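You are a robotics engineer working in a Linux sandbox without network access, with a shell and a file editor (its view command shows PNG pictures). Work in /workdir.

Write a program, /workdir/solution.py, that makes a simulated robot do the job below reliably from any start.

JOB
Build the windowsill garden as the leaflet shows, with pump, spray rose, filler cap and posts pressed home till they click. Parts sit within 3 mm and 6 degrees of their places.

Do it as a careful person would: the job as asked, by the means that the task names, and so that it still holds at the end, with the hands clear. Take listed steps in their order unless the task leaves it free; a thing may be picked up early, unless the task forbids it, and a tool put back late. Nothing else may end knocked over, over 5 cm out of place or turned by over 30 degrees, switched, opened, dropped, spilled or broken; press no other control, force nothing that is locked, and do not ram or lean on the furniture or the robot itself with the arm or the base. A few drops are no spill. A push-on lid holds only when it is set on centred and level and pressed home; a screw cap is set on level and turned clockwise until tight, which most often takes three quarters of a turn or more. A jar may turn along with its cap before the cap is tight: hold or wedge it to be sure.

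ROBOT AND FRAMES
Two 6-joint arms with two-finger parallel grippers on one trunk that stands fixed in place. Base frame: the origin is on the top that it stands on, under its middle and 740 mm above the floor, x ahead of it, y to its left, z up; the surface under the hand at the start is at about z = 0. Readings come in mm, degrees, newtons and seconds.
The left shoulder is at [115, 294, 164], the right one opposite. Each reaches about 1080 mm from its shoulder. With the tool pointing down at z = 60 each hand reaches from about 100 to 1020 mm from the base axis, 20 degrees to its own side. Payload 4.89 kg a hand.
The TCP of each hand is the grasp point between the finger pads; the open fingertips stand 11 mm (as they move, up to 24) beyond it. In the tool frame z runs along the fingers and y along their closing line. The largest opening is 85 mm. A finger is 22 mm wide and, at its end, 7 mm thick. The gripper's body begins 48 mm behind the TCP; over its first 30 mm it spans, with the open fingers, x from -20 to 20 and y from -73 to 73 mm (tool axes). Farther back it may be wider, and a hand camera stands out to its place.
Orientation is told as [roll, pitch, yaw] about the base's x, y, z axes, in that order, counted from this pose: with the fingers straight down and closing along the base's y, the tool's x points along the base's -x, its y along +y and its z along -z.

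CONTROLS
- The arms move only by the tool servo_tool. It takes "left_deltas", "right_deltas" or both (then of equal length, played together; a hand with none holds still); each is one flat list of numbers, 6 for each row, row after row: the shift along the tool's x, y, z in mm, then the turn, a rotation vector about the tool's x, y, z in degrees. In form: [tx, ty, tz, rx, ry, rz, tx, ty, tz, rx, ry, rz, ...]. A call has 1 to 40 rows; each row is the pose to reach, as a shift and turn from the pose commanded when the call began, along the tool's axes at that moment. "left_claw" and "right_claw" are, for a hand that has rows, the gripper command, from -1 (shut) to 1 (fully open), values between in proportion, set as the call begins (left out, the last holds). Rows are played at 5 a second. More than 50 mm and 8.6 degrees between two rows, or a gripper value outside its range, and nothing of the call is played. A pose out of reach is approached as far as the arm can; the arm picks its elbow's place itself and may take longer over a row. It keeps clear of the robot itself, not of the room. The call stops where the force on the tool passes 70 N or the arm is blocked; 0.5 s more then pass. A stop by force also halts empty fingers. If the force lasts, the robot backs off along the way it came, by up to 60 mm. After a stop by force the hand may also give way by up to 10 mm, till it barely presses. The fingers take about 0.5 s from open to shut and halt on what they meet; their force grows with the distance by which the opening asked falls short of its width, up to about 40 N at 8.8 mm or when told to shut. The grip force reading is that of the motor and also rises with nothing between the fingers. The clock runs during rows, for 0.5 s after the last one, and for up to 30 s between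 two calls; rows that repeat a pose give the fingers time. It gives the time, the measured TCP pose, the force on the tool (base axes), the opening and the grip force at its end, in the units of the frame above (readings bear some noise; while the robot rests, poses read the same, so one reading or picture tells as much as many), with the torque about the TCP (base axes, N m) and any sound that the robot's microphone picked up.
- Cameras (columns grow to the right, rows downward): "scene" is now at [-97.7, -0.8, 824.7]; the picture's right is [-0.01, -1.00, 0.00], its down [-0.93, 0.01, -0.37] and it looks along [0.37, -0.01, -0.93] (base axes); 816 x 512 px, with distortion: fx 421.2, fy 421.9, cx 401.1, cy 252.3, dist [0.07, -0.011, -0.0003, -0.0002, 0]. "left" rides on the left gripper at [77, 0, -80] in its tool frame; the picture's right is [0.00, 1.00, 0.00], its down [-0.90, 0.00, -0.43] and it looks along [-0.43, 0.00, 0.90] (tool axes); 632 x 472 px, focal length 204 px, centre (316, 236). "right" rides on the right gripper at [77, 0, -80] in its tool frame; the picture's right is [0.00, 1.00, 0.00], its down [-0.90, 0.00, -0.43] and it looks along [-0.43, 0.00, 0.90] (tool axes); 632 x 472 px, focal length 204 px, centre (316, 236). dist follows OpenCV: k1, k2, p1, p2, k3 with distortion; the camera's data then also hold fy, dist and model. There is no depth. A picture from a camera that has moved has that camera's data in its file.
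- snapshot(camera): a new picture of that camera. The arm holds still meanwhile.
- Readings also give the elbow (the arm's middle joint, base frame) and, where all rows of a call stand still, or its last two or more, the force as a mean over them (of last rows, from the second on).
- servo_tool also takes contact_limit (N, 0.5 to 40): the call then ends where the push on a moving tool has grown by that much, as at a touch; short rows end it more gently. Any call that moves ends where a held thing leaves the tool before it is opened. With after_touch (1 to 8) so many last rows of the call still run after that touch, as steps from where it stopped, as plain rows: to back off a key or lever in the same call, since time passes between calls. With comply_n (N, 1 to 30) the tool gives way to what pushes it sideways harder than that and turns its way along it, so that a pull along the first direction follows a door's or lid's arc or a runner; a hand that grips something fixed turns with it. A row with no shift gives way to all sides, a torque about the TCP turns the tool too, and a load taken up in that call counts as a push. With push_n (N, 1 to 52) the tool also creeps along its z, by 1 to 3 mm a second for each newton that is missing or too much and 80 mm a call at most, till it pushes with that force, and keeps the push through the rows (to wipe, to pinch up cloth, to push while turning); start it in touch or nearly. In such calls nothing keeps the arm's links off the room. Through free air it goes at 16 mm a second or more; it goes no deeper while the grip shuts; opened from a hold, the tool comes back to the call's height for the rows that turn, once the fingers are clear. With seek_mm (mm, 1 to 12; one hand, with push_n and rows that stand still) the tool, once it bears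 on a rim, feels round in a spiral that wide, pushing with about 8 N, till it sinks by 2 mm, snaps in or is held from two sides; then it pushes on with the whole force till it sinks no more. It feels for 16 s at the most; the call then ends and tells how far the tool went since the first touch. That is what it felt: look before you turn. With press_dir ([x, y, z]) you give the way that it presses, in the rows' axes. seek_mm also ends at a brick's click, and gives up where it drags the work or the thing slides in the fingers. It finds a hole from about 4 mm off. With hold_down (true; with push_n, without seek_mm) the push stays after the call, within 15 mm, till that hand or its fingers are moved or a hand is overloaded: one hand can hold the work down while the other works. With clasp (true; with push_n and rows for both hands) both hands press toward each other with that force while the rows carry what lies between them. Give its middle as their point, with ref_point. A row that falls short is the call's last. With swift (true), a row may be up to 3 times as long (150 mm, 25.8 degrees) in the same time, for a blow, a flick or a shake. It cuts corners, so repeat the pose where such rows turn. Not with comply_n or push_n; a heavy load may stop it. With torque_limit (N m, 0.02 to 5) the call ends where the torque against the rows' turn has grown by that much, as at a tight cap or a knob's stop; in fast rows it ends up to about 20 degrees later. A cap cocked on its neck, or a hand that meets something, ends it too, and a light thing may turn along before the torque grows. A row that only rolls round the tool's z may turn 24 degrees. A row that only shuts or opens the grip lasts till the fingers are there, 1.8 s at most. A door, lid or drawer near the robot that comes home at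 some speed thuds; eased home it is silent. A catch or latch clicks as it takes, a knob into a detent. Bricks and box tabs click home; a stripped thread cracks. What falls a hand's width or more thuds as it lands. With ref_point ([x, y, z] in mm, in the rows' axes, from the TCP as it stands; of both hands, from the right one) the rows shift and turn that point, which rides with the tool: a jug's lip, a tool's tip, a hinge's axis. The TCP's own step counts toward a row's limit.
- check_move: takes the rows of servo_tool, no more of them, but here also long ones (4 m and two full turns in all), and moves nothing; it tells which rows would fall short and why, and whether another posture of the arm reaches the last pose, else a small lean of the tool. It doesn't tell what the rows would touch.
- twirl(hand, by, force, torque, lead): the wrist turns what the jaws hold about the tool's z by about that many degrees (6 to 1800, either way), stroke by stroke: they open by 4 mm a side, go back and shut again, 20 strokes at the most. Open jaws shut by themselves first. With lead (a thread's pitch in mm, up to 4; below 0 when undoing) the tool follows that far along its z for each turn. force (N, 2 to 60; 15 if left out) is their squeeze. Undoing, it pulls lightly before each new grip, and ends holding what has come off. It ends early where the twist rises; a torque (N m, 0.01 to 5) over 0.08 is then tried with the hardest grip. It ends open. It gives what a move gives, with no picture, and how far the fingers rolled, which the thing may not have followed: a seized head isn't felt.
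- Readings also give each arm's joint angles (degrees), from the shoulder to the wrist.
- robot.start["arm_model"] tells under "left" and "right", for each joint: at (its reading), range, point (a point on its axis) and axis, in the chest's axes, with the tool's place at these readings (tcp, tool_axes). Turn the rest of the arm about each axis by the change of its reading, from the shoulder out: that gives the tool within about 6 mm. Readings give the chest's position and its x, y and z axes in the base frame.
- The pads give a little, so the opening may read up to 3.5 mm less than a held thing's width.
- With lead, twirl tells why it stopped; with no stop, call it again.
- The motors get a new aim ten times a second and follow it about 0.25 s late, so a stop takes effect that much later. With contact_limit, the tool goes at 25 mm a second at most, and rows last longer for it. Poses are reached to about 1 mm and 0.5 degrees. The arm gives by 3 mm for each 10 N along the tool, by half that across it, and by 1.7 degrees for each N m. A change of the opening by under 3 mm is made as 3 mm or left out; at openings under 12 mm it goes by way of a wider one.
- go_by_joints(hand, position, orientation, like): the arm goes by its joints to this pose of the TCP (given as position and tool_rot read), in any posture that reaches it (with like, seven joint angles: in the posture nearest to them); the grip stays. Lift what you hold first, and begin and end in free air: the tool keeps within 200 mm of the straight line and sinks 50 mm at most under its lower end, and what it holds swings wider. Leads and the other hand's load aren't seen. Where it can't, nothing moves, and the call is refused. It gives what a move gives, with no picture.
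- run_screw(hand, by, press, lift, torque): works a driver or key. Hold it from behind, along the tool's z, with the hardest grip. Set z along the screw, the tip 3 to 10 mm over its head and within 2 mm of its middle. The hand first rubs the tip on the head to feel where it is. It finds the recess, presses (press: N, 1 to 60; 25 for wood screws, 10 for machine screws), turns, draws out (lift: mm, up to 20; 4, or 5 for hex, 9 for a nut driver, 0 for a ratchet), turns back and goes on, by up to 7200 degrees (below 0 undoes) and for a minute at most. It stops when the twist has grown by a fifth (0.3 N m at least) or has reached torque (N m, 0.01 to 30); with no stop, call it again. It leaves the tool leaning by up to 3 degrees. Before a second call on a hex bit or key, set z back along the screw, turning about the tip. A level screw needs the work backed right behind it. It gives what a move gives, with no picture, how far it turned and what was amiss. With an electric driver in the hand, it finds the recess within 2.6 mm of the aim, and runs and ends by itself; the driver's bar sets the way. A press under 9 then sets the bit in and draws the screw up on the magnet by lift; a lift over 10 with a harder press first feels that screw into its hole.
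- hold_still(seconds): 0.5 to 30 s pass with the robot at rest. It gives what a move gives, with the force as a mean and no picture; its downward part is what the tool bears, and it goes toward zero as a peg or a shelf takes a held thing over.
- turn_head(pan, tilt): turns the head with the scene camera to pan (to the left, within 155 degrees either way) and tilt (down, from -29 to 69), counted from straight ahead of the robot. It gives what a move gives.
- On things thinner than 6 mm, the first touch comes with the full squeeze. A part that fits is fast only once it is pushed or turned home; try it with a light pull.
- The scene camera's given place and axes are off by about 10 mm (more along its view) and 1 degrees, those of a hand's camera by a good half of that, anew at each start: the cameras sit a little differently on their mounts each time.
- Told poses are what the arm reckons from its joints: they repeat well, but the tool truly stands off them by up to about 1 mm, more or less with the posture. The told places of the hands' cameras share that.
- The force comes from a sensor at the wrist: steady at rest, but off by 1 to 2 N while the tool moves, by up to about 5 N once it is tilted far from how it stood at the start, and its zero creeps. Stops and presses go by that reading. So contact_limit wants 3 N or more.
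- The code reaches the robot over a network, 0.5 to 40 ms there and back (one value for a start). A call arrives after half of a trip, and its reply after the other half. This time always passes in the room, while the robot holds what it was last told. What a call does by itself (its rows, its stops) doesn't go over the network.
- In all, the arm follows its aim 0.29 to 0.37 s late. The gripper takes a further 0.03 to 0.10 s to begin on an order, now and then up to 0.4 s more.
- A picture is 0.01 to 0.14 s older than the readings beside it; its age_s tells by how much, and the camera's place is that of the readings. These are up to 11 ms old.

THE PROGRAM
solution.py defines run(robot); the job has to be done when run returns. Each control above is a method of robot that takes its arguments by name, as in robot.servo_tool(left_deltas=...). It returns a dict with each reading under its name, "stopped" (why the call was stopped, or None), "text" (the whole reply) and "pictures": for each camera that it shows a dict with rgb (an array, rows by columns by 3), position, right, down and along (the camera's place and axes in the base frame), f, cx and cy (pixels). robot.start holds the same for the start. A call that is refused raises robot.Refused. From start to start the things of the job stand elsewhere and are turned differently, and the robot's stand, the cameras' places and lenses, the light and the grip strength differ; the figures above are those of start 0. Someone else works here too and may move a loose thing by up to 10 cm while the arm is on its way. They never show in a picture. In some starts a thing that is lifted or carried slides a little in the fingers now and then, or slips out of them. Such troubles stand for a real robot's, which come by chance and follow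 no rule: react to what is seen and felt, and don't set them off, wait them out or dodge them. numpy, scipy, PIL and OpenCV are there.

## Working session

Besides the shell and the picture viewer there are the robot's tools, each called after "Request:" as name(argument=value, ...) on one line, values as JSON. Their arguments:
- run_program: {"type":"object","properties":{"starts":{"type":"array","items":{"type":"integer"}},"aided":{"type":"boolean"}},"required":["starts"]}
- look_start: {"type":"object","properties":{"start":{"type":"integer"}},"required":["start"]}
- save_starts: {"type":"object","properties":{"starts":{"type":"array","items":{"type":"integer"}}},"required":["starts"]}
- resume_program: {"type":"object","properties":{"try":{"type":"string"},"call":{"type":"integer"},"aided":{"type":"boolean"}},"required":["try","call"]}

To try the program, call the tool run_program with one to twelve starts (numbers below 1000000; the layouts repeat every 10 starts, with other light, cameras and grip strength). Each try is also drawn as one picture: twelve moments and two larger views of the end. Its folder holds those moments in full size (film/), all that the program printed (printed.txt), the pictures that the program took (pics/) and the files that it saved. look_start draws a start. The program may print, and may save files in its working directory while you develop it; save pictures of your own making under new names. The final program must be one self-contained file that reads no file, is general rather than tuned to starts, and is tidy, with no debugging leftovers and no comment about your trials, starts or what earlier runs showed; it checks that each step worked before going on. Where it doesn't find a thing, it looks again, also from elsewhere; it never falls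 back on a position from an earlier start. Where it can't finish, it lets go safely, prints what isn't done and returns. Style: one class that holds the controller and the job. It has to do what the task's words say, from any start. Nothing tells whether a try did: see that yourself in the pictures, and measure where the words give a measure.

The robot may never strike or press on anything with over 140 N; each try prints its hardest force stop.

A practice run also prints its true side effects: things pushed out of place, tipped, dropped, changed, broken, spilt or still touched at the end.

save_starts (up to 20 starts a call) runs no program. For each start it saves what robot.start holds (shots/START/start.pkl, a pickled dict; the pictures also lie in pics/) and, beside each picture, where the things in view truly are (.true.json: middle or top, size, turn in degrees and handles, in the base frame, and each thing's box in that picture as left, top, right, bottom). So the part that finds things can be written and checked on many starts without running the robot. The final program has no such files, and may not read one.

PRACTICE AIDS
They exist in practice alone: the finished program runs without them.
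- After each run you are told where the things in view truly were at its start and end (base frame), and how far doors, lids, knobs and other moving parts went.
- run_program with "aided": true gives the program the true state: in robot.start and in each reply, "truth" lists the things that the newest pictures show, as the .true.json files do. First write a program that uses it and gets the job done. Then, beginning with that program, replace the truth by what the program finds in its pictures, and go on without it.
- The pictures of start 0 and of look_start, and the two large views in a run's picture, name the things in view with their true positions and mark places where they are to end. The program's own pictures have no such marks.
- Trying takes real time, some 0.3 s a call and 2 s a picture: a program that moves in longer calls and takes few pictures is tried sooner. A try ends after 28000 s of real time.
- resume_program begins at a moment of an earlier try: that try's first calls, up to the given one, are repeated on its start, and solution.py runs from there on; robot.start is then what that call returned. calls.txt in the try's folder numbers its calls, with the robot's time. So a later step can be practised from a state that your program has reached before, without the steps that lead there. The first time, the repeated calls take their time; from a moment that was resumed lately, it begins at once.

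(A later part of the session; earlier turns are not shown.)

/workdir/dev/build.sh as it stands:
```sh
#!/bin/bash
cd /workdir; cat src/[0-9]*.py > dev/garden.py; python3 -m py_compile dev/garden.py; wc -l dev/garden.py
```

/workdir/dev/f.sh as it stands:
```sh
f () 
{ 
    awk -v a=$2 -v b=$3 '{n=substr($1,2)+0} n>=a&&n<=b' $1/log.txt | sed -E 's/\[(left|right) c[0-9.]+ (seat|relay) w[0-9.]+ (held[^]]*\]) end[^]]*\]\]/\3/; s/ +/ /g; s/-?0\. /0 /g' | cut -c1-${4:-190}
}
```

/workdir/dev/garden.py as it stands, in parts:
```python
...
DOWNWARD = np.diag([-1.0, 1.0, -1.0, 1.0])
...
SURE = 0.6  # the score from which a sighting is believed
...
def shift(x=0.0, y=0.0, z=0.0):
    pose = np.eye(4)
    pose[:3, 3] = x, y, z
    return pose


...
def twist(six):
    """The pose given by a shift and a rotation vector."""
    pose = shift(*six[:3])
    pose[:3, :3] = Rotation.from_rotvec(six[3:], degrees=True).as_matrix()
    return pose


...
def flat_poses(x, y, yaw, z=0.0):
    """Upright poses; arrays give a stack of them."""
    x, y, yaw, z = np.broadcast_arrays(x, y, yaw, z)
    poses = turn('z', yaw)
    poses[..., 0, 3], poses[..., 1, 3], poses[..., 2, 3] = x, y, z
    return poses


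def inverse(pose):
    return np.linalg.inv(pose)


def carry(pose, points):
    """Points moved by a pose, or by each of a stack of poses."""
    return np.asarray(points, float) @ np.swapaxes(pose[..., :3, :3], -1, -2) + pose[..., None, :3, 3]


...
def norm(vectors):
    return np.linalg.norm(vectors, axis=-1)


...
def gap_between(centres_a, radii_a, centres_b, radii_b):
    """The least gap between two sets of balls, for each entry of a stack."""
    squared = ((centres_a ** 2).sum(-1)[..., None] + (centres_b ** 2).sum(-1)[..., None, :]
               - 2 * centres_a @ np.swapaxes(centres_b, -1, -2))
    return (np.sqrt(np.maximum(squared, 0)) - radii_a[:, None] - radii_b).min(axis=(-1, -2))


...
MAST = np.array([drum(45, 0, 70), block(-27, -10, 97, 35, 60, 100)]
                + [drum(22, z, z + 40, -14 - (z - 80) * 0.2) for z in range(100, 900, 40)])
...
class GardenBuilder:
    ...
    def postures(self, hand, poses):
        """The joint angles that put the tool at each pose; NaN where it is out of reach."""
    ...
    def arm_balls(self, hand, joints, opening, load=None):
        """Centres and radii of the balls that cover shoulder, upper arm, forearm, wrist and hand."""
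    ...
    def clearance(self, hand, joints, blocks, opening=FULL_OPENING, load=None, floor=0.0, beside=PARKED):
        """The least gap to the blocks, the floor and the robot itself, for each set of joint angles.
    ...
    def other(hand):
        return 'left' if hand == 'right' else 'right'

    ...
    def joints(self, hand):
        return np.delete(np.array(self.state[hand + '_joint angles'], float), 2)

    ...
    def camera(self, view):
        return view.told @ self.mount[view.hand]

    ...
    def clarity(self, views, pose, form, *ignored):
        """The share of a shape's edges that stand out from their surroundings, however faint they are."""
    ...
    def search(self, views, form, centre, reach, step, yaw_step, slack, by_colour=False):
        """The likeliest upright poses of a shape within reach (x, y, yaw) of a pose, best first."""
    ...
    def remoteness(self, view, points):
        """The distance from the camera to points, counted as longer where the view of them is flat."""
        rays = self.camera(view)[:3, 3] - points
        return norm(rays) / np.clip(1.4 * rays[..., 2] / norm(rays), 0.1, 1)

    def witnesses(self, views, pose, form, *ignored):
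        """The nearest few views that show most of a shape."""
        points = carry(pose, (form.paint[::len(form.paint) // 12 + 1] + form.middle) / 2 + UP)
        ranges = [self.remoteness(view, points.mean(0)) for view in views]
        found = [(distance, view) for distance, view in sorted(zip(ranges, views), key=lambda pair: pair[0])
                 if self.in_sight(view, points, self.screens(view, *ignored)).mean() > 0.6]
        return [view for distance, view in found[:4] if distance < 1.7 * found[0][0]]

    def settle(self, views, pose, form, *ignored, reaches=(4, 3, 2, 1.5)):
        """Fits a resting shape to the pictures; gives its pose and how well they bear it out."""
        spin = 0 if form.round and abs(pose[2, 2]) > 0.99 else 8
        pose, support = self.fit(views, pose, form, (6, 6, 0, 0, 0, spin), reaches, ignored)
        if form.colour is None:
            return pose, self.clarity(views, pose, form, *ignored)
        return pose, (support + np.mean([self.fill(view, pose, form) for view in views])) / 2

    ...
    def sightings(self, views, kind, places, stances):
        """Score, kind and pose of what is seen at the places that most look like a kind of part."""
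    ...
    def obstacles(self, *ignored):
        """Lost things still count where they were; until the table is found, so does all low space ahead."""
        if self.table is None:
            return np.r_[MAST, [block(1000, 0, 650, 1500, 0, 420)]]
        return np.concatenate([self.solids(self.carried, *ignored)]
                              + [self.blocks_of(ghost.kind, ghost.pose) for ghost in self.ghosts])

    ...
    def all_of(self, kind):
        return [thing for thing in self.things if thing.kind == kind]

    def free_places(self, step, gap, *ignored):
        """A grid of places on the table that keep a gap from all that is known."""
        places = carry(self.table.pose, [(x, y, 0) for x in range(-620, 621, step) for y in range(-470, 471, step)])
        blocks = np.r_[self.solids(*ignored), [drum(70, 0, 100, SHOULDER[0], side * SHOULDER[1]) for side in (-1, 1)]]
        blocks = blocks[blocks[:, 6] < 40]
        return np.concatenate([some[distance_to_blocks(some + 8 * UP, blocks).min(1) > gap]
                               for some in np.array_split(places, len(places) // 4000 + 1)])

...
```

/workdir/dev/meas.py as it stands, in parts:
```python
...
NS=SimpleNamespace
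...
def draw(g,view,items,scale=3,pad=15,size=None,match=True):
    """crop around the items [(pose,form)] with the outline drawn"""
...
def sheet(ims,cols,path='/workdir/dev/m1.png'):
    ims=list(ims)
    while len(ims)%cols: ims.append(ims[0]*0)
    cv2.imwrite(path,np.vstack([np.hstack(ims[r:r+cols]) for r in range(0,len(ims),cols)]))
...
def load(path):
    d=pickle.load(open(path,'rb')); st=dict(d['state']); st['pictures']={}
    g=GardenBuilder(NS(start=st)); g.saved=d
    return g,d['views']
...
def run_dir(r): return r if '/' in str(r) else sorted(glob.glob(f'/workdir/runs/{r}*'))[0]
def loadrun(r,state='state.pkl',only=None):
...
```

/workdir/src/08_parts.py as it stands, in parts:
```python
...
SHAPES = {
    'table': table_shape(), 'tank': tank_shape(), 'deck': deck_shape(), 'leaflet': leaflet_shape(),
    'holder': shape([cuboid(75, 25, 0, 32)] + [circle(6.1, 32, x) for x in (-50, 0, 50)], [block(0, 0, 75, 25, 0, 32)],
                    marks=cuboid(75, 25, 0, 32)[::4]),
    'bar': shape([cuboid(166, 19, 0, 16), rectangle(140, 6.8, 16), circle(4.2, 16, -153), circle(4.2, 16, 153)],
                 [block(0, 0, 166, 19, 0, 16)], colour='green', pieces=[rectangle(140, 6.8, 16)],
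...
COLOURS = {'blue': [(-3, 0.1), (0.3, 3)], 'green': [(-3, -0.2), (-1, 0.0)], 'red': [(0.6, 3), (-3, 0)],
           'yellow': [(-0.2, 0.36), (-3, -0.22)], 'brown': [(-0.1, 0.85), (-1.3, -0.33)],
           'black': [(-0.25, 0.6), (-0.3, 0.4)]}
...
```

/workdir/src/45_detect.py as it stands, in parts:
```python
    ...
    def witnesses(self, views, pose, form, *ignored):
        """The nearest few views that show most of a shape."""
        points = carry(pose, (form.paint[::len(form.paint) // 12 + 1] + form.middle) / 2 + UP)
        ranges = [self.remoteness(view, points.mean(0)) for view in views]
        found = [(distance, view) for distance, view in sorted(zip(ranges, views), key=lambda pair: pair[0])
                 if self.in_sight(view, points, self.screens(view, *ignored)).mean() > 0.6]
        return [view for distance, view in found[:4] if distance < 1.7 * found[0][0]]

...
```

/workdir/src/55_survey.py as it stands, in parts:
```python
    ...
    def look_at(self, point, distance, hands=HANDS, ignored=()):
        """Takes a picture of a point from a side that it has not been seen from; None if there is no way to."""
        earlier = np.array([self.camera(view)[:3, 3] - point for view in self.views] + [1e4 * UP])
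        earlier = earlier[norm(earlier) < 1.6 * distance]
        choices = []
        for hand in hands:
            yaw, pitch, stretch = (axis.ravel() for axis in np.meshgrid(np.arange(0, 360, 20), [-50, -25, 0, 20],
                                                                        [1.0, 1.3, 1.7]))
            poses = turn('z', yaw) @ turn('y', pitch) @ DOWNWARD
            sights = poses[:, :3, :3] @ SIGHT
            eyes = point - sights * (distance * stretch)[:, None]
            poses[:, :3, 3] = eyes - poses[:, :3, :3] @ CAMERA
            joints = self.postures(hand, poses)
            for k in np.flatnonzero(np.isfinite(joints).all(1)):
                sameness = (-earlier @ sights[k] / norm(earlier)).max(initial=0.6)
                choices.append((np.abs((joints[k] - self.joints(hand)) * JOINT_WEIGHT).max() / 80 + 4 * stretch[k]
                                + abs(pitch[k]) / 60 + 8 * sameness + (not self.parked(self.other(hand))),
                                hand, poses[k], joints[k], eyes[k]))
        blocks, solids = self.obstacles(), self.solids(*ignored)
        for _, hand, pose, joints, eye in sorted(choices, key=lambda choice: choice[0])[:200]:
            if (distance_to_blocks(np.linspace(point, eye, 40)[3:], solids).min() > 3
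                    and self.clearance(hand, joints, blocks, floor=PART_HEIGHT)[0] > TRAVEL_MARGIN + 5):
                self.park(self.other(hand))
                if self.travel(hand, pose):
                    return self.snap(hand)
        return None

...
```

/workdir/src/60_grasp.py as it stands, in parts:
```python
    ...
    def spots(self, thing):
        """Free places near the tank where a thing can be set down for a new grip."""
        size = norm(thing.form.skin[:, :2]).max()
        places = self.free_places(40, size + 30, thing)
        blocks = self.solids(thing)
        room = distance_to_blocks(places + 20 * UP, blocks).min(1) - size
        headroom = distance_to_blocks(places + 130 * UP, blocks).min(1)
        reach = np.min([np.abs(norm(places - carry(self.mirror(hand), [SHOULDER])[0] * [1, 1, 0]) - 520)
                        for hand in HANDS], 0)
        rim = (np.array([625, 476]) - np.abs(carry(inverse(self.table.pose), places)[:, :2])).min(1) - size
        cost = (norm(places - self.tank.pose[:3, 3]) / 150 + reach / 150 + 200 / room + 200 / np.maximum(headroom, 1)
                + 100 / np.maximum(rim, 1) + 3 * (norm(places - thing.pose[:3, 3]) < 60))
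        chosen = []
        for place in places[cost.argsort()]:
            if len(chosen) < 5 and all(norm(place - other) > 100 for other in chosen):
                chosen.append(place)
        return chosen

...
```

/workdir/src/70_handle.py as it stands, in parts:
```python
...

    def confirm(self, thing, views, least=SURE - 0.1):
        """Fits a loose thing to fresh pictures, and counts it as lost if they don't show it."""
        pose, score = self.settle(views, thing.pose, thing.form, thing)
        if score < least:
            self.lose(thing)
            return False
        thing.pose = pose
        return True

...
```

View /workdir/dev/m1.png

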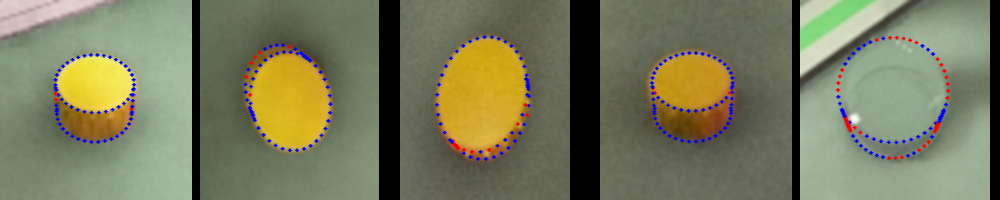

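```bash
cd /workdir; sed -i "s/'yellow': \[(-0.2, 0.36), (-3, -0.22)\]/'yellow': [(-0.2, 0.75), (-3, -0.3)]/" src/08_parts.py; dev/build.sh; cd dev; export OMP_NUM_THREADS=1; grep -E "look_at|find_small" ../runs/014_start22/log.txt | sed -n 11,40p | sed -E 's/ +/ /g; s/arr\([0-9, ]*\) \([a-z ]*\) False//' | cut -c1-90 | grep -v find_small | awk '{printf "%s %s %s%s; ",$4,$5,$(NF-2),$NF}'; echo; cat > t22.py <<'E'
from meas import *
run='014_start22'
g,V=loadrun(run,'state0.pkl',only=lambda v:v.index<40); n=pickle.load(open(run_dir(run)+'/state0.pkl','rb'))['call']; V=[v for v in V if v.call<=n]
f=SHAPES['dome']; p=shift(-121,-148); P=g.free_places(5,6); ims=[]
for v in V:
    if g.witnesses([v],p,f): 
        q,s=g.settle([v],p,f); print(v.index,round(g.remoteness(v,p[:3,3])),round(float(s),2),round(float(g.clarity([v],p,f)),2),end='; '); ims.append(draw(g,v,[(p,f)],size=(200,200),pad=15))
print()
for n in (18,25,len(V)): print(n,[(round(float(s),2),p[:2,3].round().tolist()) for s,k,p in g.sightings(V[:n],'dome',P,f.stances[:1])])
print([(round(float(s),2),k) for s,k,p in g.sightings(V,'cap',P,SHAPES['cap'].stances[:1])])
sheet(ims[:6],len(ims[:6]))
E
python3 t22.py
```

```text
1644 dev/garden.py
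[ 71.6 230v18; [ 193.4 230v19; [558.2 180. 230v20; [196.1 271.5 230v21; [519.7 546.1 230v22; [ 194.2 230v23; [-118.4 -147. 230v24; [652.8 256.1 230v25; [-116.5 -147.6 230v26; [-338.1 176.1 330v27; [-94.9 432.7 330v28; [296.9 743.4 330v29; [-346.3 105.9 330v30; [140.1 619.1 330v31; [359. 665. 330v32; [-119.3 222. 330v33; [965.2 164.9 230v34; [-385.4 74.8 330v35; 
2 1022 0.81 0.8; 3 957 0.72 0.73; 4 841 0.76 0.73; 6 847 0.68 0.59; 8 989 0.38 0.44; 13 2439 0.83 0.77; 23 618 0.74 0.74; 24 245 0.51 0.49; 26 366 0.75 0.76; 27 625 0.72 0.73; 35 2118 0.6 0.61; 
18 [(0.55, [72.0, -530.0]), (0.78, [-118.0, -147.0]), (0.59, [139.0, -485.0]), (0.41, [241.0, 459.0]), (0.54, [72.0, -530.0])]
25 [(0.46, [-116.0, -148.0]), (0.5, [965.0, 165.0])]
36 [(0.46, [-116.0, -148.0]), (0.41, [46.0, -558.0]), (0.4, [122.0, -490.0])]
[(0.83, 'cap'), (0.41, 'pod'), (0.36, 'pod')]
```

View /workdir/dev/m1.png

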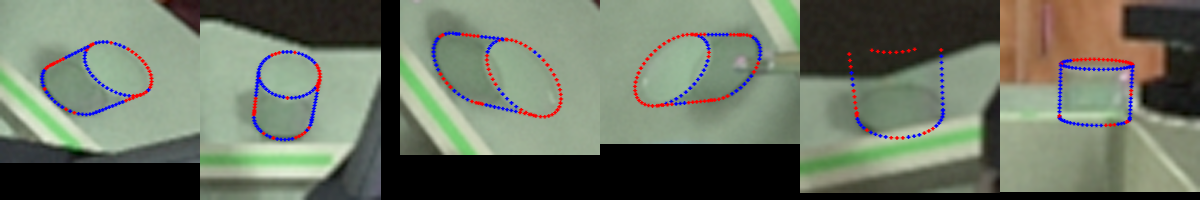

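```bash
cd /workdir && python3 - <<'E'
def sub(path,old,new,count=1):
    s=open(path).read(); assert old in s,(path,old[:60]); open(path,'w').write(s.replace(old,new,count))
sub('src/55_survey.py',"[-50, -25, 0, 20],","[-45, -20, 0, 20],")
sub('src/55_survey.py',"+ abs(pitch[k]) / 60 +","+ abs(pitch[k] + 15) / 40 +")
sub('src/45_detect.py',"distance < 1.7 * found[0][0]","distance < 2 * found[0][0]")
sub('src/70_handle.py',"least=SURE - 0.1):","least=0.42):")
sub('src/60_grasp.py',"+ 100 / np.maximum(rim, 1)","+ 250 / np.maximum(rim, 1)")
E
dev/build.sh; cd dev; export OMP_NUM_THREADS=1; cat > t22.py <<'E'
from meas import *
out=[];tr=[]
for run in ('014_start22','014_start26','014_start21'):
  g,V=loadrun(run,'state0.pkl',only=lambda v:v.index<28); f=SHAPES['dome']; P=g.free_places(20,30)
  for v in V[18:23]:
    Q=P[norm(P-g.camera(v)[:3,3])<300]
    for p in Q[g.random.permutation(len(Q))[:6]]:
        if g.witnesses([v],shift(*p),f): out.append(g.settle([v],shift(*p),f)[1])
print(len(out),np.percentile(out,[10,50,90,100]).round(2))
E
python3 t22.py
```

```text
1644 dev/garden.py
63 [0.12 0.16 0.21 0.34]
```

Request:
run_program(starts=[21,22,24,26], aided=true)

```text
start 21: the program ran to its end; ended at 1100 s after 569 calls; force stops 0; side effects: none; picture: runs/015_start21/film.png
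truly, at the start (base frame, mm): planting deck middle [471.0, -466.0, 16.0], turned 96.0 degrees; slotted basket middle [772.0, 80.0, 23.0], turned -33.0 degrees; cress pod middle [1015.0, 17.0, 32.0], turned -67.0 degrees; growing dome middle [405.0, 54.0, 22.0], turned 66.0 degrees; slotted basket middle [851.0, -140.0, 23.0], turned 179.0 degrees; cress pod middle [1082.0, -123.0, 32.0], turned 118.0 degrees; growing dome middle [550.0, -2.0, 22.0], turned -162.0 degrees; slotted basket middle [754.0, -70.0, 23.0], turned -52.0 degrees; cress pod middle [865.0, -224.0, 32.0], turned -68.0 degrees; growing dome middle [289.0, -388.0, 22.0], turned -118.0 degrees; slotted basket middle [928.0, -65.0, 23.0], turned 126.0 degrees; cress pod middle [1010.0, -111.0, 32.0], turned 18.0 degrees; growing dome middle [263.0, -72.0, 22.0], turned -9.0 degrees; dipstick middle [154.0, -44.0, 35.0], turned -80.0 degrees; lamp bar middle [133.0, -241.0, 8.0], turned -5.0 degrees; small pump middle [787.0, -225.0, 16.0], turned -38.0 degrees
truly, at the end (base frame, mm): planting deck middle [476.0, -468.0, 16.0], turned 95.0 degrees; slotted basket middle [772.0, 80.0, 23.0], turned -33.0 degrees; cress pod middle [1015.0, 17.0, 32.0], turned -67.0 degrees; growing dome middle [405.0, 54.0, 22.0], turned 66.0 degrees; slotted basket middle [851.0, -140.0, 23.0], turned 179.0 degrees; cress pod middle [1082.0, -123.0, 32.0], turned 118.0 degrees; growing dome middle [550.0, -2.0, 22.0], turned -162.0 degrees; slotted basket middle [754.0, -70.0, 23.0], turned -52.0 degrees; cress pod middle [865.0, -224.0, 32.0], turned -68.0 degrees; growing dome middle [289.0, -388.0, 22.0], turned -118.0 degrees; slotted basket middle [928.0, -65.0, 23.0], turned 126.0 degrees; cress pod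 middle [1010.0, -111.0, 32.0], turned 18.0 degrees; growing dome middle [263.0, -72.0, 22.0], turned -9.0 degrees; dipstick middle [154.0, -44.0, 35.0], turned -80.0 degrees; lamp bar middle [133.0, -241.0, 8.0], turned -5.0 degrees; small pump middle [516.0, -183.0, 26.0], turned -6.0 degrees
survey True sim 177s real 312s cpu 94s mem 431MB calls 73 pics 22 []
FAILED step 2 ('deck', 'tank', (0, 0, 61.0))
sim 1100s real 1408s cpu 129s mem 432MB calls 569 pics 126

start 22: the program ran to its end; ended at 1291 s after 677 calls; force stops 0; side effects: none; picture: runs/015_start22/film.png
truly, at the start (base frame, mm): planting deck middle [435.0, -94.0, 16.0], turned -139.0 degrees; slotted basket middle [265.0, 351.0, 23.0], turned 19.0 degrees; cress pod middle [470.0, 204.0, 32.0], turned -8.0 degrees; growing dome middle [108.0, 206.0, 22.0], turned 66.0 degrees; slotted basket middle [195.0, 271.0, 23.0], turned -10.0 degrees; cress pod middle [530.0, 255.0, 32.0], turned -16.0 degrees; growing dome middle [-121.0, -148.0, 22.0], turned 133.0 degrees; slotted basket middle [365.0, 282.0, 23.0], turned -35.0 degrees; cress pod middle [557.0, 180.0, 32.0], turned -124.0 degrees; growing dome middle [225.0, 161.0, 22.0], turned -66.0 degrees; slotted basket middle [469.0, 366.0, 23.0], turned 145.0 degrees; cress pod middle [562.0, 331.0, 32.0], turned 41.0 degrees; growing dome middle [193.0, -201.0, 22.0], turned 150.0 degrees; dipstick middle [141.0, 125.0, 35.0], turned 142.0 degrees; lamp bar middle [-7.0, -181.0, 8.0], turned -51.0 degrees; spray rose middle [519.0, 544.0, 13.0], turned 177.0 degrees
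truly, at the end (base frame, mm): planting deck middle [441.0, -91.0, 16.0], turned -138.0 degrees; slotted basket middle [265.0, 351.0, 23.0], turned 19.0 degrees; cress pod middle [470.0, 204.0, 32.0], turned -8.0 degrees; growing dome middle [108.0, 206.0, 22.0], turned 66.0 degrees; slotted basket middle [195.0, 271.0, 23.0], turned -10.0 degrees; cress pod middle [530.0, 255.0, 32.0], turned -16.0 degrees; growing dome middle [-121.0, -148.0, 22.0], turned 133.0 degrees; slotted basket middle [365.0, 282.0, 23.0], turned -35.0 degrees; cress pod middle [557.0, 180.0, 32.0], turned -124.0 degrees; growing dome middle [225.0, 161.0, 22.0], turned -66.0 degrees; slotted basket middle [469.0, 366.0, 23.0], turned 145.0 degrees; cress pod middle [562.0, 331.0, 32.0], turned 41.0 degrees; growing dome middle [193.0, -201.0, 22.0], turned 150.0 degrees; dipstick middle [141.0, 125.0, 35.0], turned 142.0 degrees; lamp bar middle [-7.0, -181.0, 8.0], turned -51.0 degrees; small pump middle [303.0, 57.0, 26.0], turned -142.0 degrees
survey True sim 235s real 371s cpu 88s mem 450MB calls 83 pics 24 []
FAILED step 2 ('deck', 'tank', (0, 0, 61.0))
sim 1291s real 1673s cpu 132s mem 450MB calls 677 pics 144

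start 24: the program ran to its end; ended at 1630 s after 814 calls; force stops 0; side effects: none; picture: runs/015_start24/film.png
truly, at the start (base frame, mm): planting deck middle [406.0, -96.0, 16.0], turned -121.0 degrees; slotted basket middle [271.0, 243.0, 23.0], turned 84.0 degrees; cress pod middle [424.0, 397.0, 32.0], turned 178.0 degrees; growing dome middle [211.0, -190.0, 22.0], turned -147.0 degrees; slotted basket middle [445.0, 606.0, 23.0], turned -77.0 degrees; cress pod middle [559.0, 432.0, 32.0], turned 21.0 degrees; growing dome middle [-46.0, -319.0, 22.0], turned 163.0 degrees; slotted basket middle [379.0, 341.0, 23.0], turned 37.0 degrees; cress pod middle [234.0, 328.0, 32.0], turned 95.0 degrees; growing dome middle [160.0, 210.0, 22.0], turned 126.0 degrees; slotted basket middle [660.0, 501.0, 23.0], turned -52.0 degrees; cress pod middle [345.0, 465.0, 32.0], turned -3.0 degrees; growing dome middle [105.0, 111.0, 22.0], turned -61.0 degrees; dipstick middle [16.0, 94.0, 35.0], turned -147.0 degrees; lamp bar middle [93.0, -299.0, 8.0], turned 140.0 degrees; small pump middle [626.0, 356.0, 16.0], turned 96.0 degrees
truly, at the end (base frame, mm): planting deck middle [-166.0, 165.0, 16.0], turned 30.0 degrees; slotted basket middle [271.0, 243.0, 23.0], turned 84.0 degrees; cress pod middle [424.0, 397.0, 32.0], turned 178.0 degrees; growing dome middle [211.0, -190.0, 22.0], turned -147.0 degrees; slotted basket middle [445.0, 606.0, 23.0], turned -77.0 degrees; cress pod middle [559.0, 432.0, 32.0], turned 21.0 degrees; growing dome middle [-46.0, -319.0, 22.0], turned 163.0 degrees; slotted basket middle [379.0, 341.0, 23.0], turned 37.0 degrees; cress pod middle [234.0, 328.0, 32.0], turned 95.0 degrees; growing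 dome middle [160.0, 210.0, 22.0], turned 126.0 degrees; slotted basket middle [660.0, 501.0, 23.0], turned -52.0 degrees; cress pod middle [345.0, 465.0, 32.0], turned -3.0 degrees; growing dome middle [105.0, 111.0, 22.0], turned -61.0 degrees; dipstick middle [16.0, 94.0, 35.0], turned -147.0 degrees; lamp bar middle [93.0, -299.0, 8.0], turned 140.0 degrees; small pump middle [307.0, 90.0, 26.0], turned 48.0 degrees
survey True sim 253s real 392s cpu 95s mem 474MB calls 93 pics 26 []
FAILED step 2 ('deck', 'tank', (0, 0, 61.0))
sim 1630s real 2036s cpu 160s mem 474MB calls 814 pics 167

start 26: the program ran to its end; ended at 1611 s after 782 calls; force stops 0; side effects: none; picture: runs/015_start26/film.png
truly, at the start (base frame, mm): planting deck middle [364.0, -97.0, 16.0], turned -133.0 degrees; slotted basket middle [221.0, 259.0, 23.0], turned 8.0 degrees; cress pod middle [654.0, 361.0, 32.0], turned 14.0 degrees; growing dome middle [156.0, -158.0, 22.0], turned 60.0 degrees; slotted basket middle [292.0, 406.0, 23.0], turned -45.0 degrees; cress pod middle [494.0, 378.0, 32.0], turned 106.0 degrees; growing dome middle [-75.0, -62.0, 22.0], turned -40.0 degrees; slotted basket middle [430.0, 331.0, 23.0], turned 131.0 degrees; cress pod middle [517.0, 463.0, 32.0], turned -74.0 degrees; growing dome middle [-38.0, 94.0, 22.0], turned -19.0 degrees; slotted basket middle [575.0, 294.0, 23.0], turned -140.0 degrees; cress pod middle [479.0, 263.0, 32.0], turned -17.0 degrees; growing dome middle [98.0, -253.0, 22.0], turned 75.0 degrees; dipstick middle [118.0, 177.0, 35.0], turned -47.0 degrees; lamp bar middle [-176.0, -189.0, 8.0], turned -80.0 degrees; spray rose middle [561.0, 511.0, 13.0], turned 160.0 degrees
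truly, at the end (base frame, mm): planting deck middle [371.0, -98.0, 16.0], turned -134.0 degrees; slotted basket middle [221.0, 259.0, 23.0], turned 8.0 degrees; cress pod middle [654.0, 361.0, 32.0], turned 14.0 degrees; growing dome middle [156.0, -158.0, 22.0], turned 60.0 degrees; slotted basket middle [292.0, 406.0, 23.0], turned -45.0 degrees; cress pod middle [494.0, 378.0, 32.0], turned 106.0 degrees; growing dome middle [-75.0, -62.0, 22.0], turned -40.0 degrees; slotted basket middle [430.0, 331.0, 23.0], turned 131.0 degrees; cress pod middle [517.0, 463.0, 32.0], turned -74.0 degrees; growing dome middle [-38.0, 94.0, 22.0], turned -19.0 degrees; slotted basket middle [575.0, 294.0, 23.0], turned -140.0 degrees; cress pod middle [479.0, 263.0, 32.0], turned -17.0 degrees; growing dome middle [98.0, -253.0, 22.0], turned 75.0 degrees; dipstick middle [118.0, 177.0, 35.0], turned -47.0 degrees; lamp bar middle [-176.0, -189.0, 8.0], turned -80.0 degrees; small pump middle [251.0, 92.0, 26.0], turned 39.0 degrees
survey True sim 294s real 407s cpu 95s mem 493MB calls 97 pics 27 []
FAILED step 2 ('deck', 'tank', (0, 0, 61.0))
sim 1611s real 1978s cpu 145s mem 493MB calls 782 pics 163
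```

```bash
cd /workdir; python3 dev/brief.py 015_start21 015_start22 015_start24 015_start26 | cut -c1-420; cd runs; . ../dev/f.sh; n=$(grep "STEP 2" 015_start22/log.txt | sed -E 's/\[([0-9]+).*/\1/'); f 015_start22 $((n+12)) $((n+26)) 170
```

```text
== 015_start21
survey find_workplace=T find_large(holder)=<.......... find_large(bar)=<.... hunt(rose)
[73 t177] 0 pump: take(R 22.0r) <slid [ 0.2  0.1 -3.8] 0.1> -0.6 take(R 17.5r) -1.7 take(R 2.6s) 1.24 SNAP press28=T(25) | 0,0 z6
[156 t339] 1 rose: take(R 2.2s) 0.68 SNAP press28=T(9)
[187 t378] 2 deck: take(R 2.2s)=RAISED lose(deck) recover.. find_large(deck)=<. seek take(R 2.2s) <slid [ 0.2  0.1 -6.3] 0.0> -0.7 put_back... seek_garden insert=False take(R 3.1s) 0.00 put_back... seek_garden insert=False take(R 5.5s) <slid [-0.   0.6 -5.5] 0.2> -0.2 put_back... seek_garden insert=False take(R 6.2s) 0.10 put_back... seek_garden insert=False take(R 9.9s) 16.6 put_back... seek_garden insert=False take
== 015_start22
survey find_workplace=T find_large(holder)=<.......... find_large(bar)=<...... hunt(rose)
[83 t235] 0 pump: take(L 18.3r) 0.65 take(L 2.9s) 1.03 SNAP press28=T(21) | 1,0 z6
[143 t350] 1 rose: take(L 2.4s) 1.45 SNAP press28=T(10)
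[174 t394] 2 deck: take(L 2.3s) -0.2 put_back... seek_garden insert=False take(R 3.8s) 0.00 put_back... seek_garden insert=False take(R 5.5s) 0.20 put_back... seek_garden insert=False take(L 5.0s) -0.3 put_back... seek_garden insert=False take(L 8.1s) -0.4 put_back... seek_garden insert=False take(L 8.4s) -0.1 put_back... seek_garden insert=False take(R 7.9s) -0.4 put_back... seek_garden insert=False take(L 9.4s) 1.0
== 015_start24
survey find_workplace=T find_large(holder)=<.......... find_large(bar)=<.. !reach !reach !reach...... hunt(rose)
[93 t253] 0 pump: take(L 21.9r) -0.0 !reach take(R 21.1r) carry_to=False -0.1 put_back take(R 22.1r) carry_to=False 0.69 put_back take(R 21.8r) 0.60 !reach take(L 5.2s) 0.61 SNAP press28=T(15) | -0,0 z6
[234 t556] 1 rose: take(L 11.6r) 0.44 take(L 2.5s) 10.6 1.80 SNAP press28=T(16)
[298 t662] 2 deck: take(L 2.4s) -0.4 put_back... seek_garden insert=False take(L 3.7s) 0.10 put_back... seek_garden insert=False take(L 4.2s) 0.10 put_back... seek_garden insert=False take(R 6.0s) 0.20 put_back... seek_garden insert=False take(L 4.8s) -0.0 put_back... seek_garden insert=False take(L 6.2s) -0.1 put_back... seek_garden insert=False take(L 8.7s) 0.03 put_back... seek_garden insert=False take(L 8.3s) 0.2
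== 015_start26
survey find_workplace=T find_large(holder)=<............ find_large(bar)=<...... !reach. hunt(rose)
[97 t294] 0 pump: take(R 27.5r) <slid [-0.2  0.  -2.9] 0.1> 3.41 !reach take(L 18.4r) -2.3 take(L 3.1s) 3.35 0.69 press28=F(30) 1.12 SNAP press52=T(31) | -0,-0 z6
[206 t507] 1 rose: take(L 2.5s) 11.2 12.5 2.43 SNAP press28=T(9)
[249 t564] 2 deck: take(L 2.4s) 0.20 put_back... seek_garden insert=False take(L 3.5s) -0.5 put_back... seek_garden insert=False take(L 4.3s) -0.6 put_back... seek_garden insert=False take(R 6.6s) <slid [-0.  -0.1 -6.6] 0.1> -0.5 put_back... seek_garden insert=False take(L 4.8s) 0.00 put_back... seek_garden insert=False take(R 7.9s) 0.30 put_back.. !reach !reach !reach. seek_garden insert=False take(R 7.6s) -0.2 put_
[186 t411] fit deck (v42) moved [-0.38 -0.15 0 ] [ 0 0 -0.21] sup 0.85
[186 t411] note_grip <deck [435.9 -94.6 0.1]> held[ -0.4 -0.1 -39.5 0 0 179.8] v42 -> None
[188 t414] take <deck [435.9 -94.6 0.1]> held[ -0.4 -0.1 -39.5 0 0 179.8] -> True
[189 t417] carry_to <deck [435.9 -94.6 0.1]> held[ -0.4 -0.1 -39.5 0 0 179.8] -> True
[191 t418] check_grip v43 [0.8 0.8]
[191 t418] fit tank (v43) moved [0 0 0.] [0 0 0.] sup 0.0
[191 t418] register v43 -> False
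[191 t418] line_up <deck [302.8 57.1 86.2]> held[ -0.4 -0.1 -39.5 0 0 179.8] <tank [303.4 57.6 0.2]> [ 0 0 61. 0 0 0.] -> None
[193 t423] carry_to <deck [302.8 57.1 86.2]> held[ -0.4 -0.1 -39.5 0 0 179.8] -> True
[195 t424] check_grip v44 [0.71 0.71]
[197 t432] play l 32 None {'contact_limit': 4} err [0.41 0.23 4.2 ] F [-0.15 -0.67 0.05] gap 12.8 44.1 : the force on the tool changed by as much as 
[198 t433] play l 3 None {} err [ 0.08 -0.4 1.81] F [-0.15 -0.97 5.45] gap 12.8 43.6 
[198 t433] lower left [435.89 -94.13 39.5 -63.34 168.49 0 ] 8 -> -0.20
[200 t436] play l 3 20.0 {} err [-0.12 -0.6 -0.6 ] F [-0.2 -0.79 2.3 ] gap 20.5 0.1 
```

```bash
cd /workdir/runs; for r in 015_start24 015_start26; do grep -h "out of reach" $r/log.txt | sed -E 's/ +/ /g' | cut -c1-80; done; grep -B1 "carry_to.*False" 015_start24/log.txt | sed -E 's/ +/ /g' | cut -c1-200; python3 - <<'E'
import re
for r in ('015_start24','015_start26'):
    T=open(f'/workdir/runs/{r}/replies.txt').read().split('# ')
    calls={int(t.split()[0]):t for t in T if t.strip() and t.split()[0].isdigit()}
    for l in open(f'/workdir/runs/{r}/log.txt'):
        if 'out of reach' in l:
            n=int(re.match(r'\[(\d+)',l).group(1)); h='left' if 'play l' in l else 'right'; t=calls[n-1]
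            print(n,h,re.search(h+r'_joint angles: (.*)',t).group(1),re.search(h+r'_position: (.*)',t).group(1),[x[:230] for x in t.split('\n')[1:] if x.strip() and not re.match(r' ?(time|left_|right_|chest|head)',x)])
E
```

```text
[70 t184] play l 30 None {} err [ -3.4 -14.29 0.39] F [0. 0. 0.] gap 85.1 0.2 ou
[72 t186] play l 5 None {} err [ -3.4 -14.29 0.39] F [0. 0. 0.] gap 85.1 0.0 out
[74 t189] play l 5 None {} err [ -3.4 -14.29 0.39] F [0. 0. 0.] gap 85.1 0.1 out
[122 t331] play r 33 None {} err [ 3.89 3.52 -0.51] F [0. 0. 0.] gap 85.1 0.2 ou
[199 t489] play r 39 None {} err [2.2 4.01 1.68] F [0. 0. 0.] gap 52.8 0.1 out o
[94 t292] play l 58 None {} err [-2.59 2.81 -1.99] F [0. 0. 0.] gap 85.1 0.1 out
[126 t372] play r 47 None {} err [-38.1 153.31 -74.32] F [0. 0. 0.] gap 52.8 0.1
[473 t996] play r 29 None {} err [ -70.14 -115.59 151.82] F [0. 0. 0.] gap 20.3 
[475 t998] play r 13 None {} err [ -70.14 -115.59 151.82] F [0. 0. 0.] gap 20.3 
[477 t1000] play r 13 None {} err [ -70.14 -115.59 151.82] F [0. 0. 0.] gap 20.3
[136 t349] take <pump [-233.5 151.9 15.2]> [right c21.1 relay w44 held[-12.6 0.1 -26.4 37.4 37.6 84.2] end[-329. 43. 0.]] -> True
[136 t349] carry_to <pump [-233.5 151.9 15.2]> [right c21.1 relay w44 held[-12.6 0.1 -26.4 37.4 37.6 84.2] end[-329. 43. 0.]] -> False
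--
[161 t398] take <pump [-236.1 150.3 16. ]> [right c22.1 relay w44 held[ 12.8 0.1 -26.6 37.5 -37.5 -84.2] end[-329. 43. 0.]] -> True
[161 t398] carry_to <pump [-236.1 150.3 16. ]> [right c22.1 relay w44 held[ 12.8 0.1 -26.6 37.5 -37.5 -84.2] end[-329. 43. 0.]] -> False
70 left [-30.9, -41.7, 0.0, 140.4, 81.2, 84.3, -146.2] [250.5, 350.1, 162.2] ["left hand out of reach, approached as far as the arm can: row 27 (row 27: the arm would meet the robot's body; short by 5.0 mm and 3.0 degrees)", "left joints allow a turn about the tool's z of: [30.0, 0.0]"]
72 left [-31.0, -41.7, 0.0, 140.4, 81.1, 84.4, -146.2] [250.3, 350.3, 162.3] ["left hand out of reach, approached as far as the arm can: row 2 (row 2: the arm would meet the robot's body; short by 7.0 mm and 4.0 degrees)", "left joints allow a turn about the tool's z of: [30.0, 0.0]"]
74 left [-31.0, -41.7, 0.0, 140.4, 81.1, 84.4, -146.2] [250.3, 350.3, 162.3] ["left hand out of reach, approached as far as the arm can: row 2 (row 2: the arm would meet the robot's body; short by 7.0 mm and 4.0 degrees)", "left joints allow a turn about the tool's z of: [30.0, 0.0]"]
122 right [90.2, 34.8, 0.0, 80.2, 87.8, 57.1, 46.7] [-207.9, 172.8, 121.1] ["right joints allow a turn about the tool's z of: [120.0, -220.0]"]
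199 right [-23.7, -24.6, 0.0, 79.7, 55.2, 90.2, -24.0] [337.8, -396.7, 533.5] ["right joints allow a turn about the tool's z of: [200.0, -150.0]"]
94 left [120.7, 18.7, 0.0, 112.1, 120.3, 134.3, 104.6] [-165.2, -27.9, 121.7] ["left joints allow a turn about the tool's z of: [280.0, -70.0]"]
126 right [10.0, -25.8, 0.0, 92.2, 64.0, 91.3, -23.7] [297.6, -247.6, 457.8] ["right joints allow a turn about the tool's z of: [190.0, -150.0]"]
473 right [71.5, 6.0, 0.0, 69.7, 77.7, 104.1, 86.0] [157.6, 108.8, 452.3] ['right hand out of reach, approached as far as the arm can: row 12 (row 12: the arm would meet the other arm; short by 10.0 mm and 5.0 degrees)', "right joints allow a turn about the tool's z of: [0.0, -260.0]"]
475 right [71.6, 6.0, 0.0, 69.8, 77.8, 104.2, 86.0] [157.5, 108.7, 452.3] ['right hand out of reach, approached as far as the arm can: row 1 (row 1: the arm would meet the other arm; short by 7.0 mm and 2.0 degrees)', "right joints allow a turn about the tool's z of: [0.0, -260.0]"]
477 right [71.6, 6.0, 0.0, 69.8, 77.8, 104.2, 86.0] [157.6, 108.7, 452.3] ['right hand out of reach, approached as far as the arm can: row 1 (row 1: the arm would meet the other arm; short by 7.0 mm and 2.0 degrees)', "right joints allow a turn about the tool's z of: [0.0, -260.0]"]
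```

```bash
cd /workdir/dev; export OMP_NUM_THREADS=1; cat > t23.py <<'E'
from meas import *
import re
def at(run,n):
    T=open(run_dir(run)+'/replies.txt').read().split('# '); t=[t for t in T if t.startswith(f'{n} ')][0]
    return {m[0]:eval(m[1]) for m in re.findall(r'^ ?((?:left|right)_[a-z_ ]+): ([\[\d-].*)$',t,re.M) if 'allow' not in m[0]}
def world(run,n):
    g,V=loadrun(run,only=lambda v:False); v=[v for v in V if v.call<=n][-1]; g.things=[NS(kind=k,pose=p,form=SHAPES[k],seat=None) for k,p in v.things]
    g.tank=g.all_of('tank')[0]; g.table=g.all_of('table')[0]; g.state=at(run,n); return g
if __name__=='__main__':
  for run,n,h in(('015_start24',69,'left'),('015_start26',472,'right')):
    g=world(run,n); q=g.joints(h); o=g.joints(g.other(h)); print(q,o,g.clearance(h,q,MAST,beside=o))
    B=g.arm_balls(h,q,85); O=g.arm_balls(g.other(h),o,85)
    print(np.array([[gap_between(*a,*b)[0] for b in B+O] for a in B[2:]]).round())
  g=world('015_start24',136); thing=g.all_of('pump')[0]; g.carried=thing; held=DOWNWARD@twist([-12.6,0.1,-26.4,37.4,37.6,84.2]); h='right'
  load=np.c_[carry(held,thing.form.skin),np.full(48,2.)]; print(g.joints(h),g.clearance(h,g.joints(h),g.obstacles(),44,load,66,g.joints('left')),g.joints('left'))
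  for yaw in range(0,360,30):
    J=g.postures(h,np.array([shift(z=z)@flat_poses(-329,43,yaw)@inverse(held) for z in(0,95)]))
    if np.isfinite(J).all(): print(yaw,J[1].round(),g.clearance(h,J,g.obstacles(),44,load,66,g.joints('left')).round())
E
python3 t23.py
```

```text
[ -30.9  -41.7  140.4   81.2   84.3 -146.2] [-24.5 -24.9  79.9  55.   90.2 -24.6] [24.74805237]
[[ 163.  -56. -108.  -37.  108.  589.  410.  560.  700.  727.]
 [ 170.  145.  -37.  -88.  -68.  584.  522.  671.  691.  658.]
 [  31.   84.  108.  -68.  -86.  556.  558.  742.  761.  703.]]
[ 71.5   6.   69.7  77.7 104.1  86. ] [-24.6 -24.6  79.8  55.1  90.1 -24.8] [32.12153237]
[[ 327.  -56. -108.  -37.  104.  510.  265.  388.  338.  380.]
 [ 552.  269.  -37.  -88.  -68.  441.  112.  198.  186.  256.]
 [ 494.  358.  104.  -68.  -86.  245.   47.  182.  188.  225.]]
[90.4 34.6 80.5 87.5 56.7 46.7] [27.1083232] [-75.2 -24.8  79.9  55.1  90.1 -25.2]
0 [ 111.   45.   60.   60.   75. -166.] [-67. -52.]
60 [125.  49.  53.  57. 108. 163.] [-68.  27.]
90 [131.  42.  69.  75. 124. 142.] [-68.  27.]
120 [135.  32.  91. 107. 136. 112.] [-68.  28.]
150 [135.  27. 111. 154. 136.  68.] [-68.  27.]
180 [129.  24. 124. 189. 118.  28.] [-67.  28.]
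210 [116.  21. 132. 201.  87.  -3.] [-68.  28.]
240 [103.  19. 132. 188.  57. -36.] [-68.  26.]
270 [ 98.  18. 121. 148.  43. -79.] [-68. -30.]
300 [  99.   25.  101.  104.   46. -120.] [-68. -24.]
330 [ 104.   35.   79.   76.   59. -147.] [-68. -46.]
```

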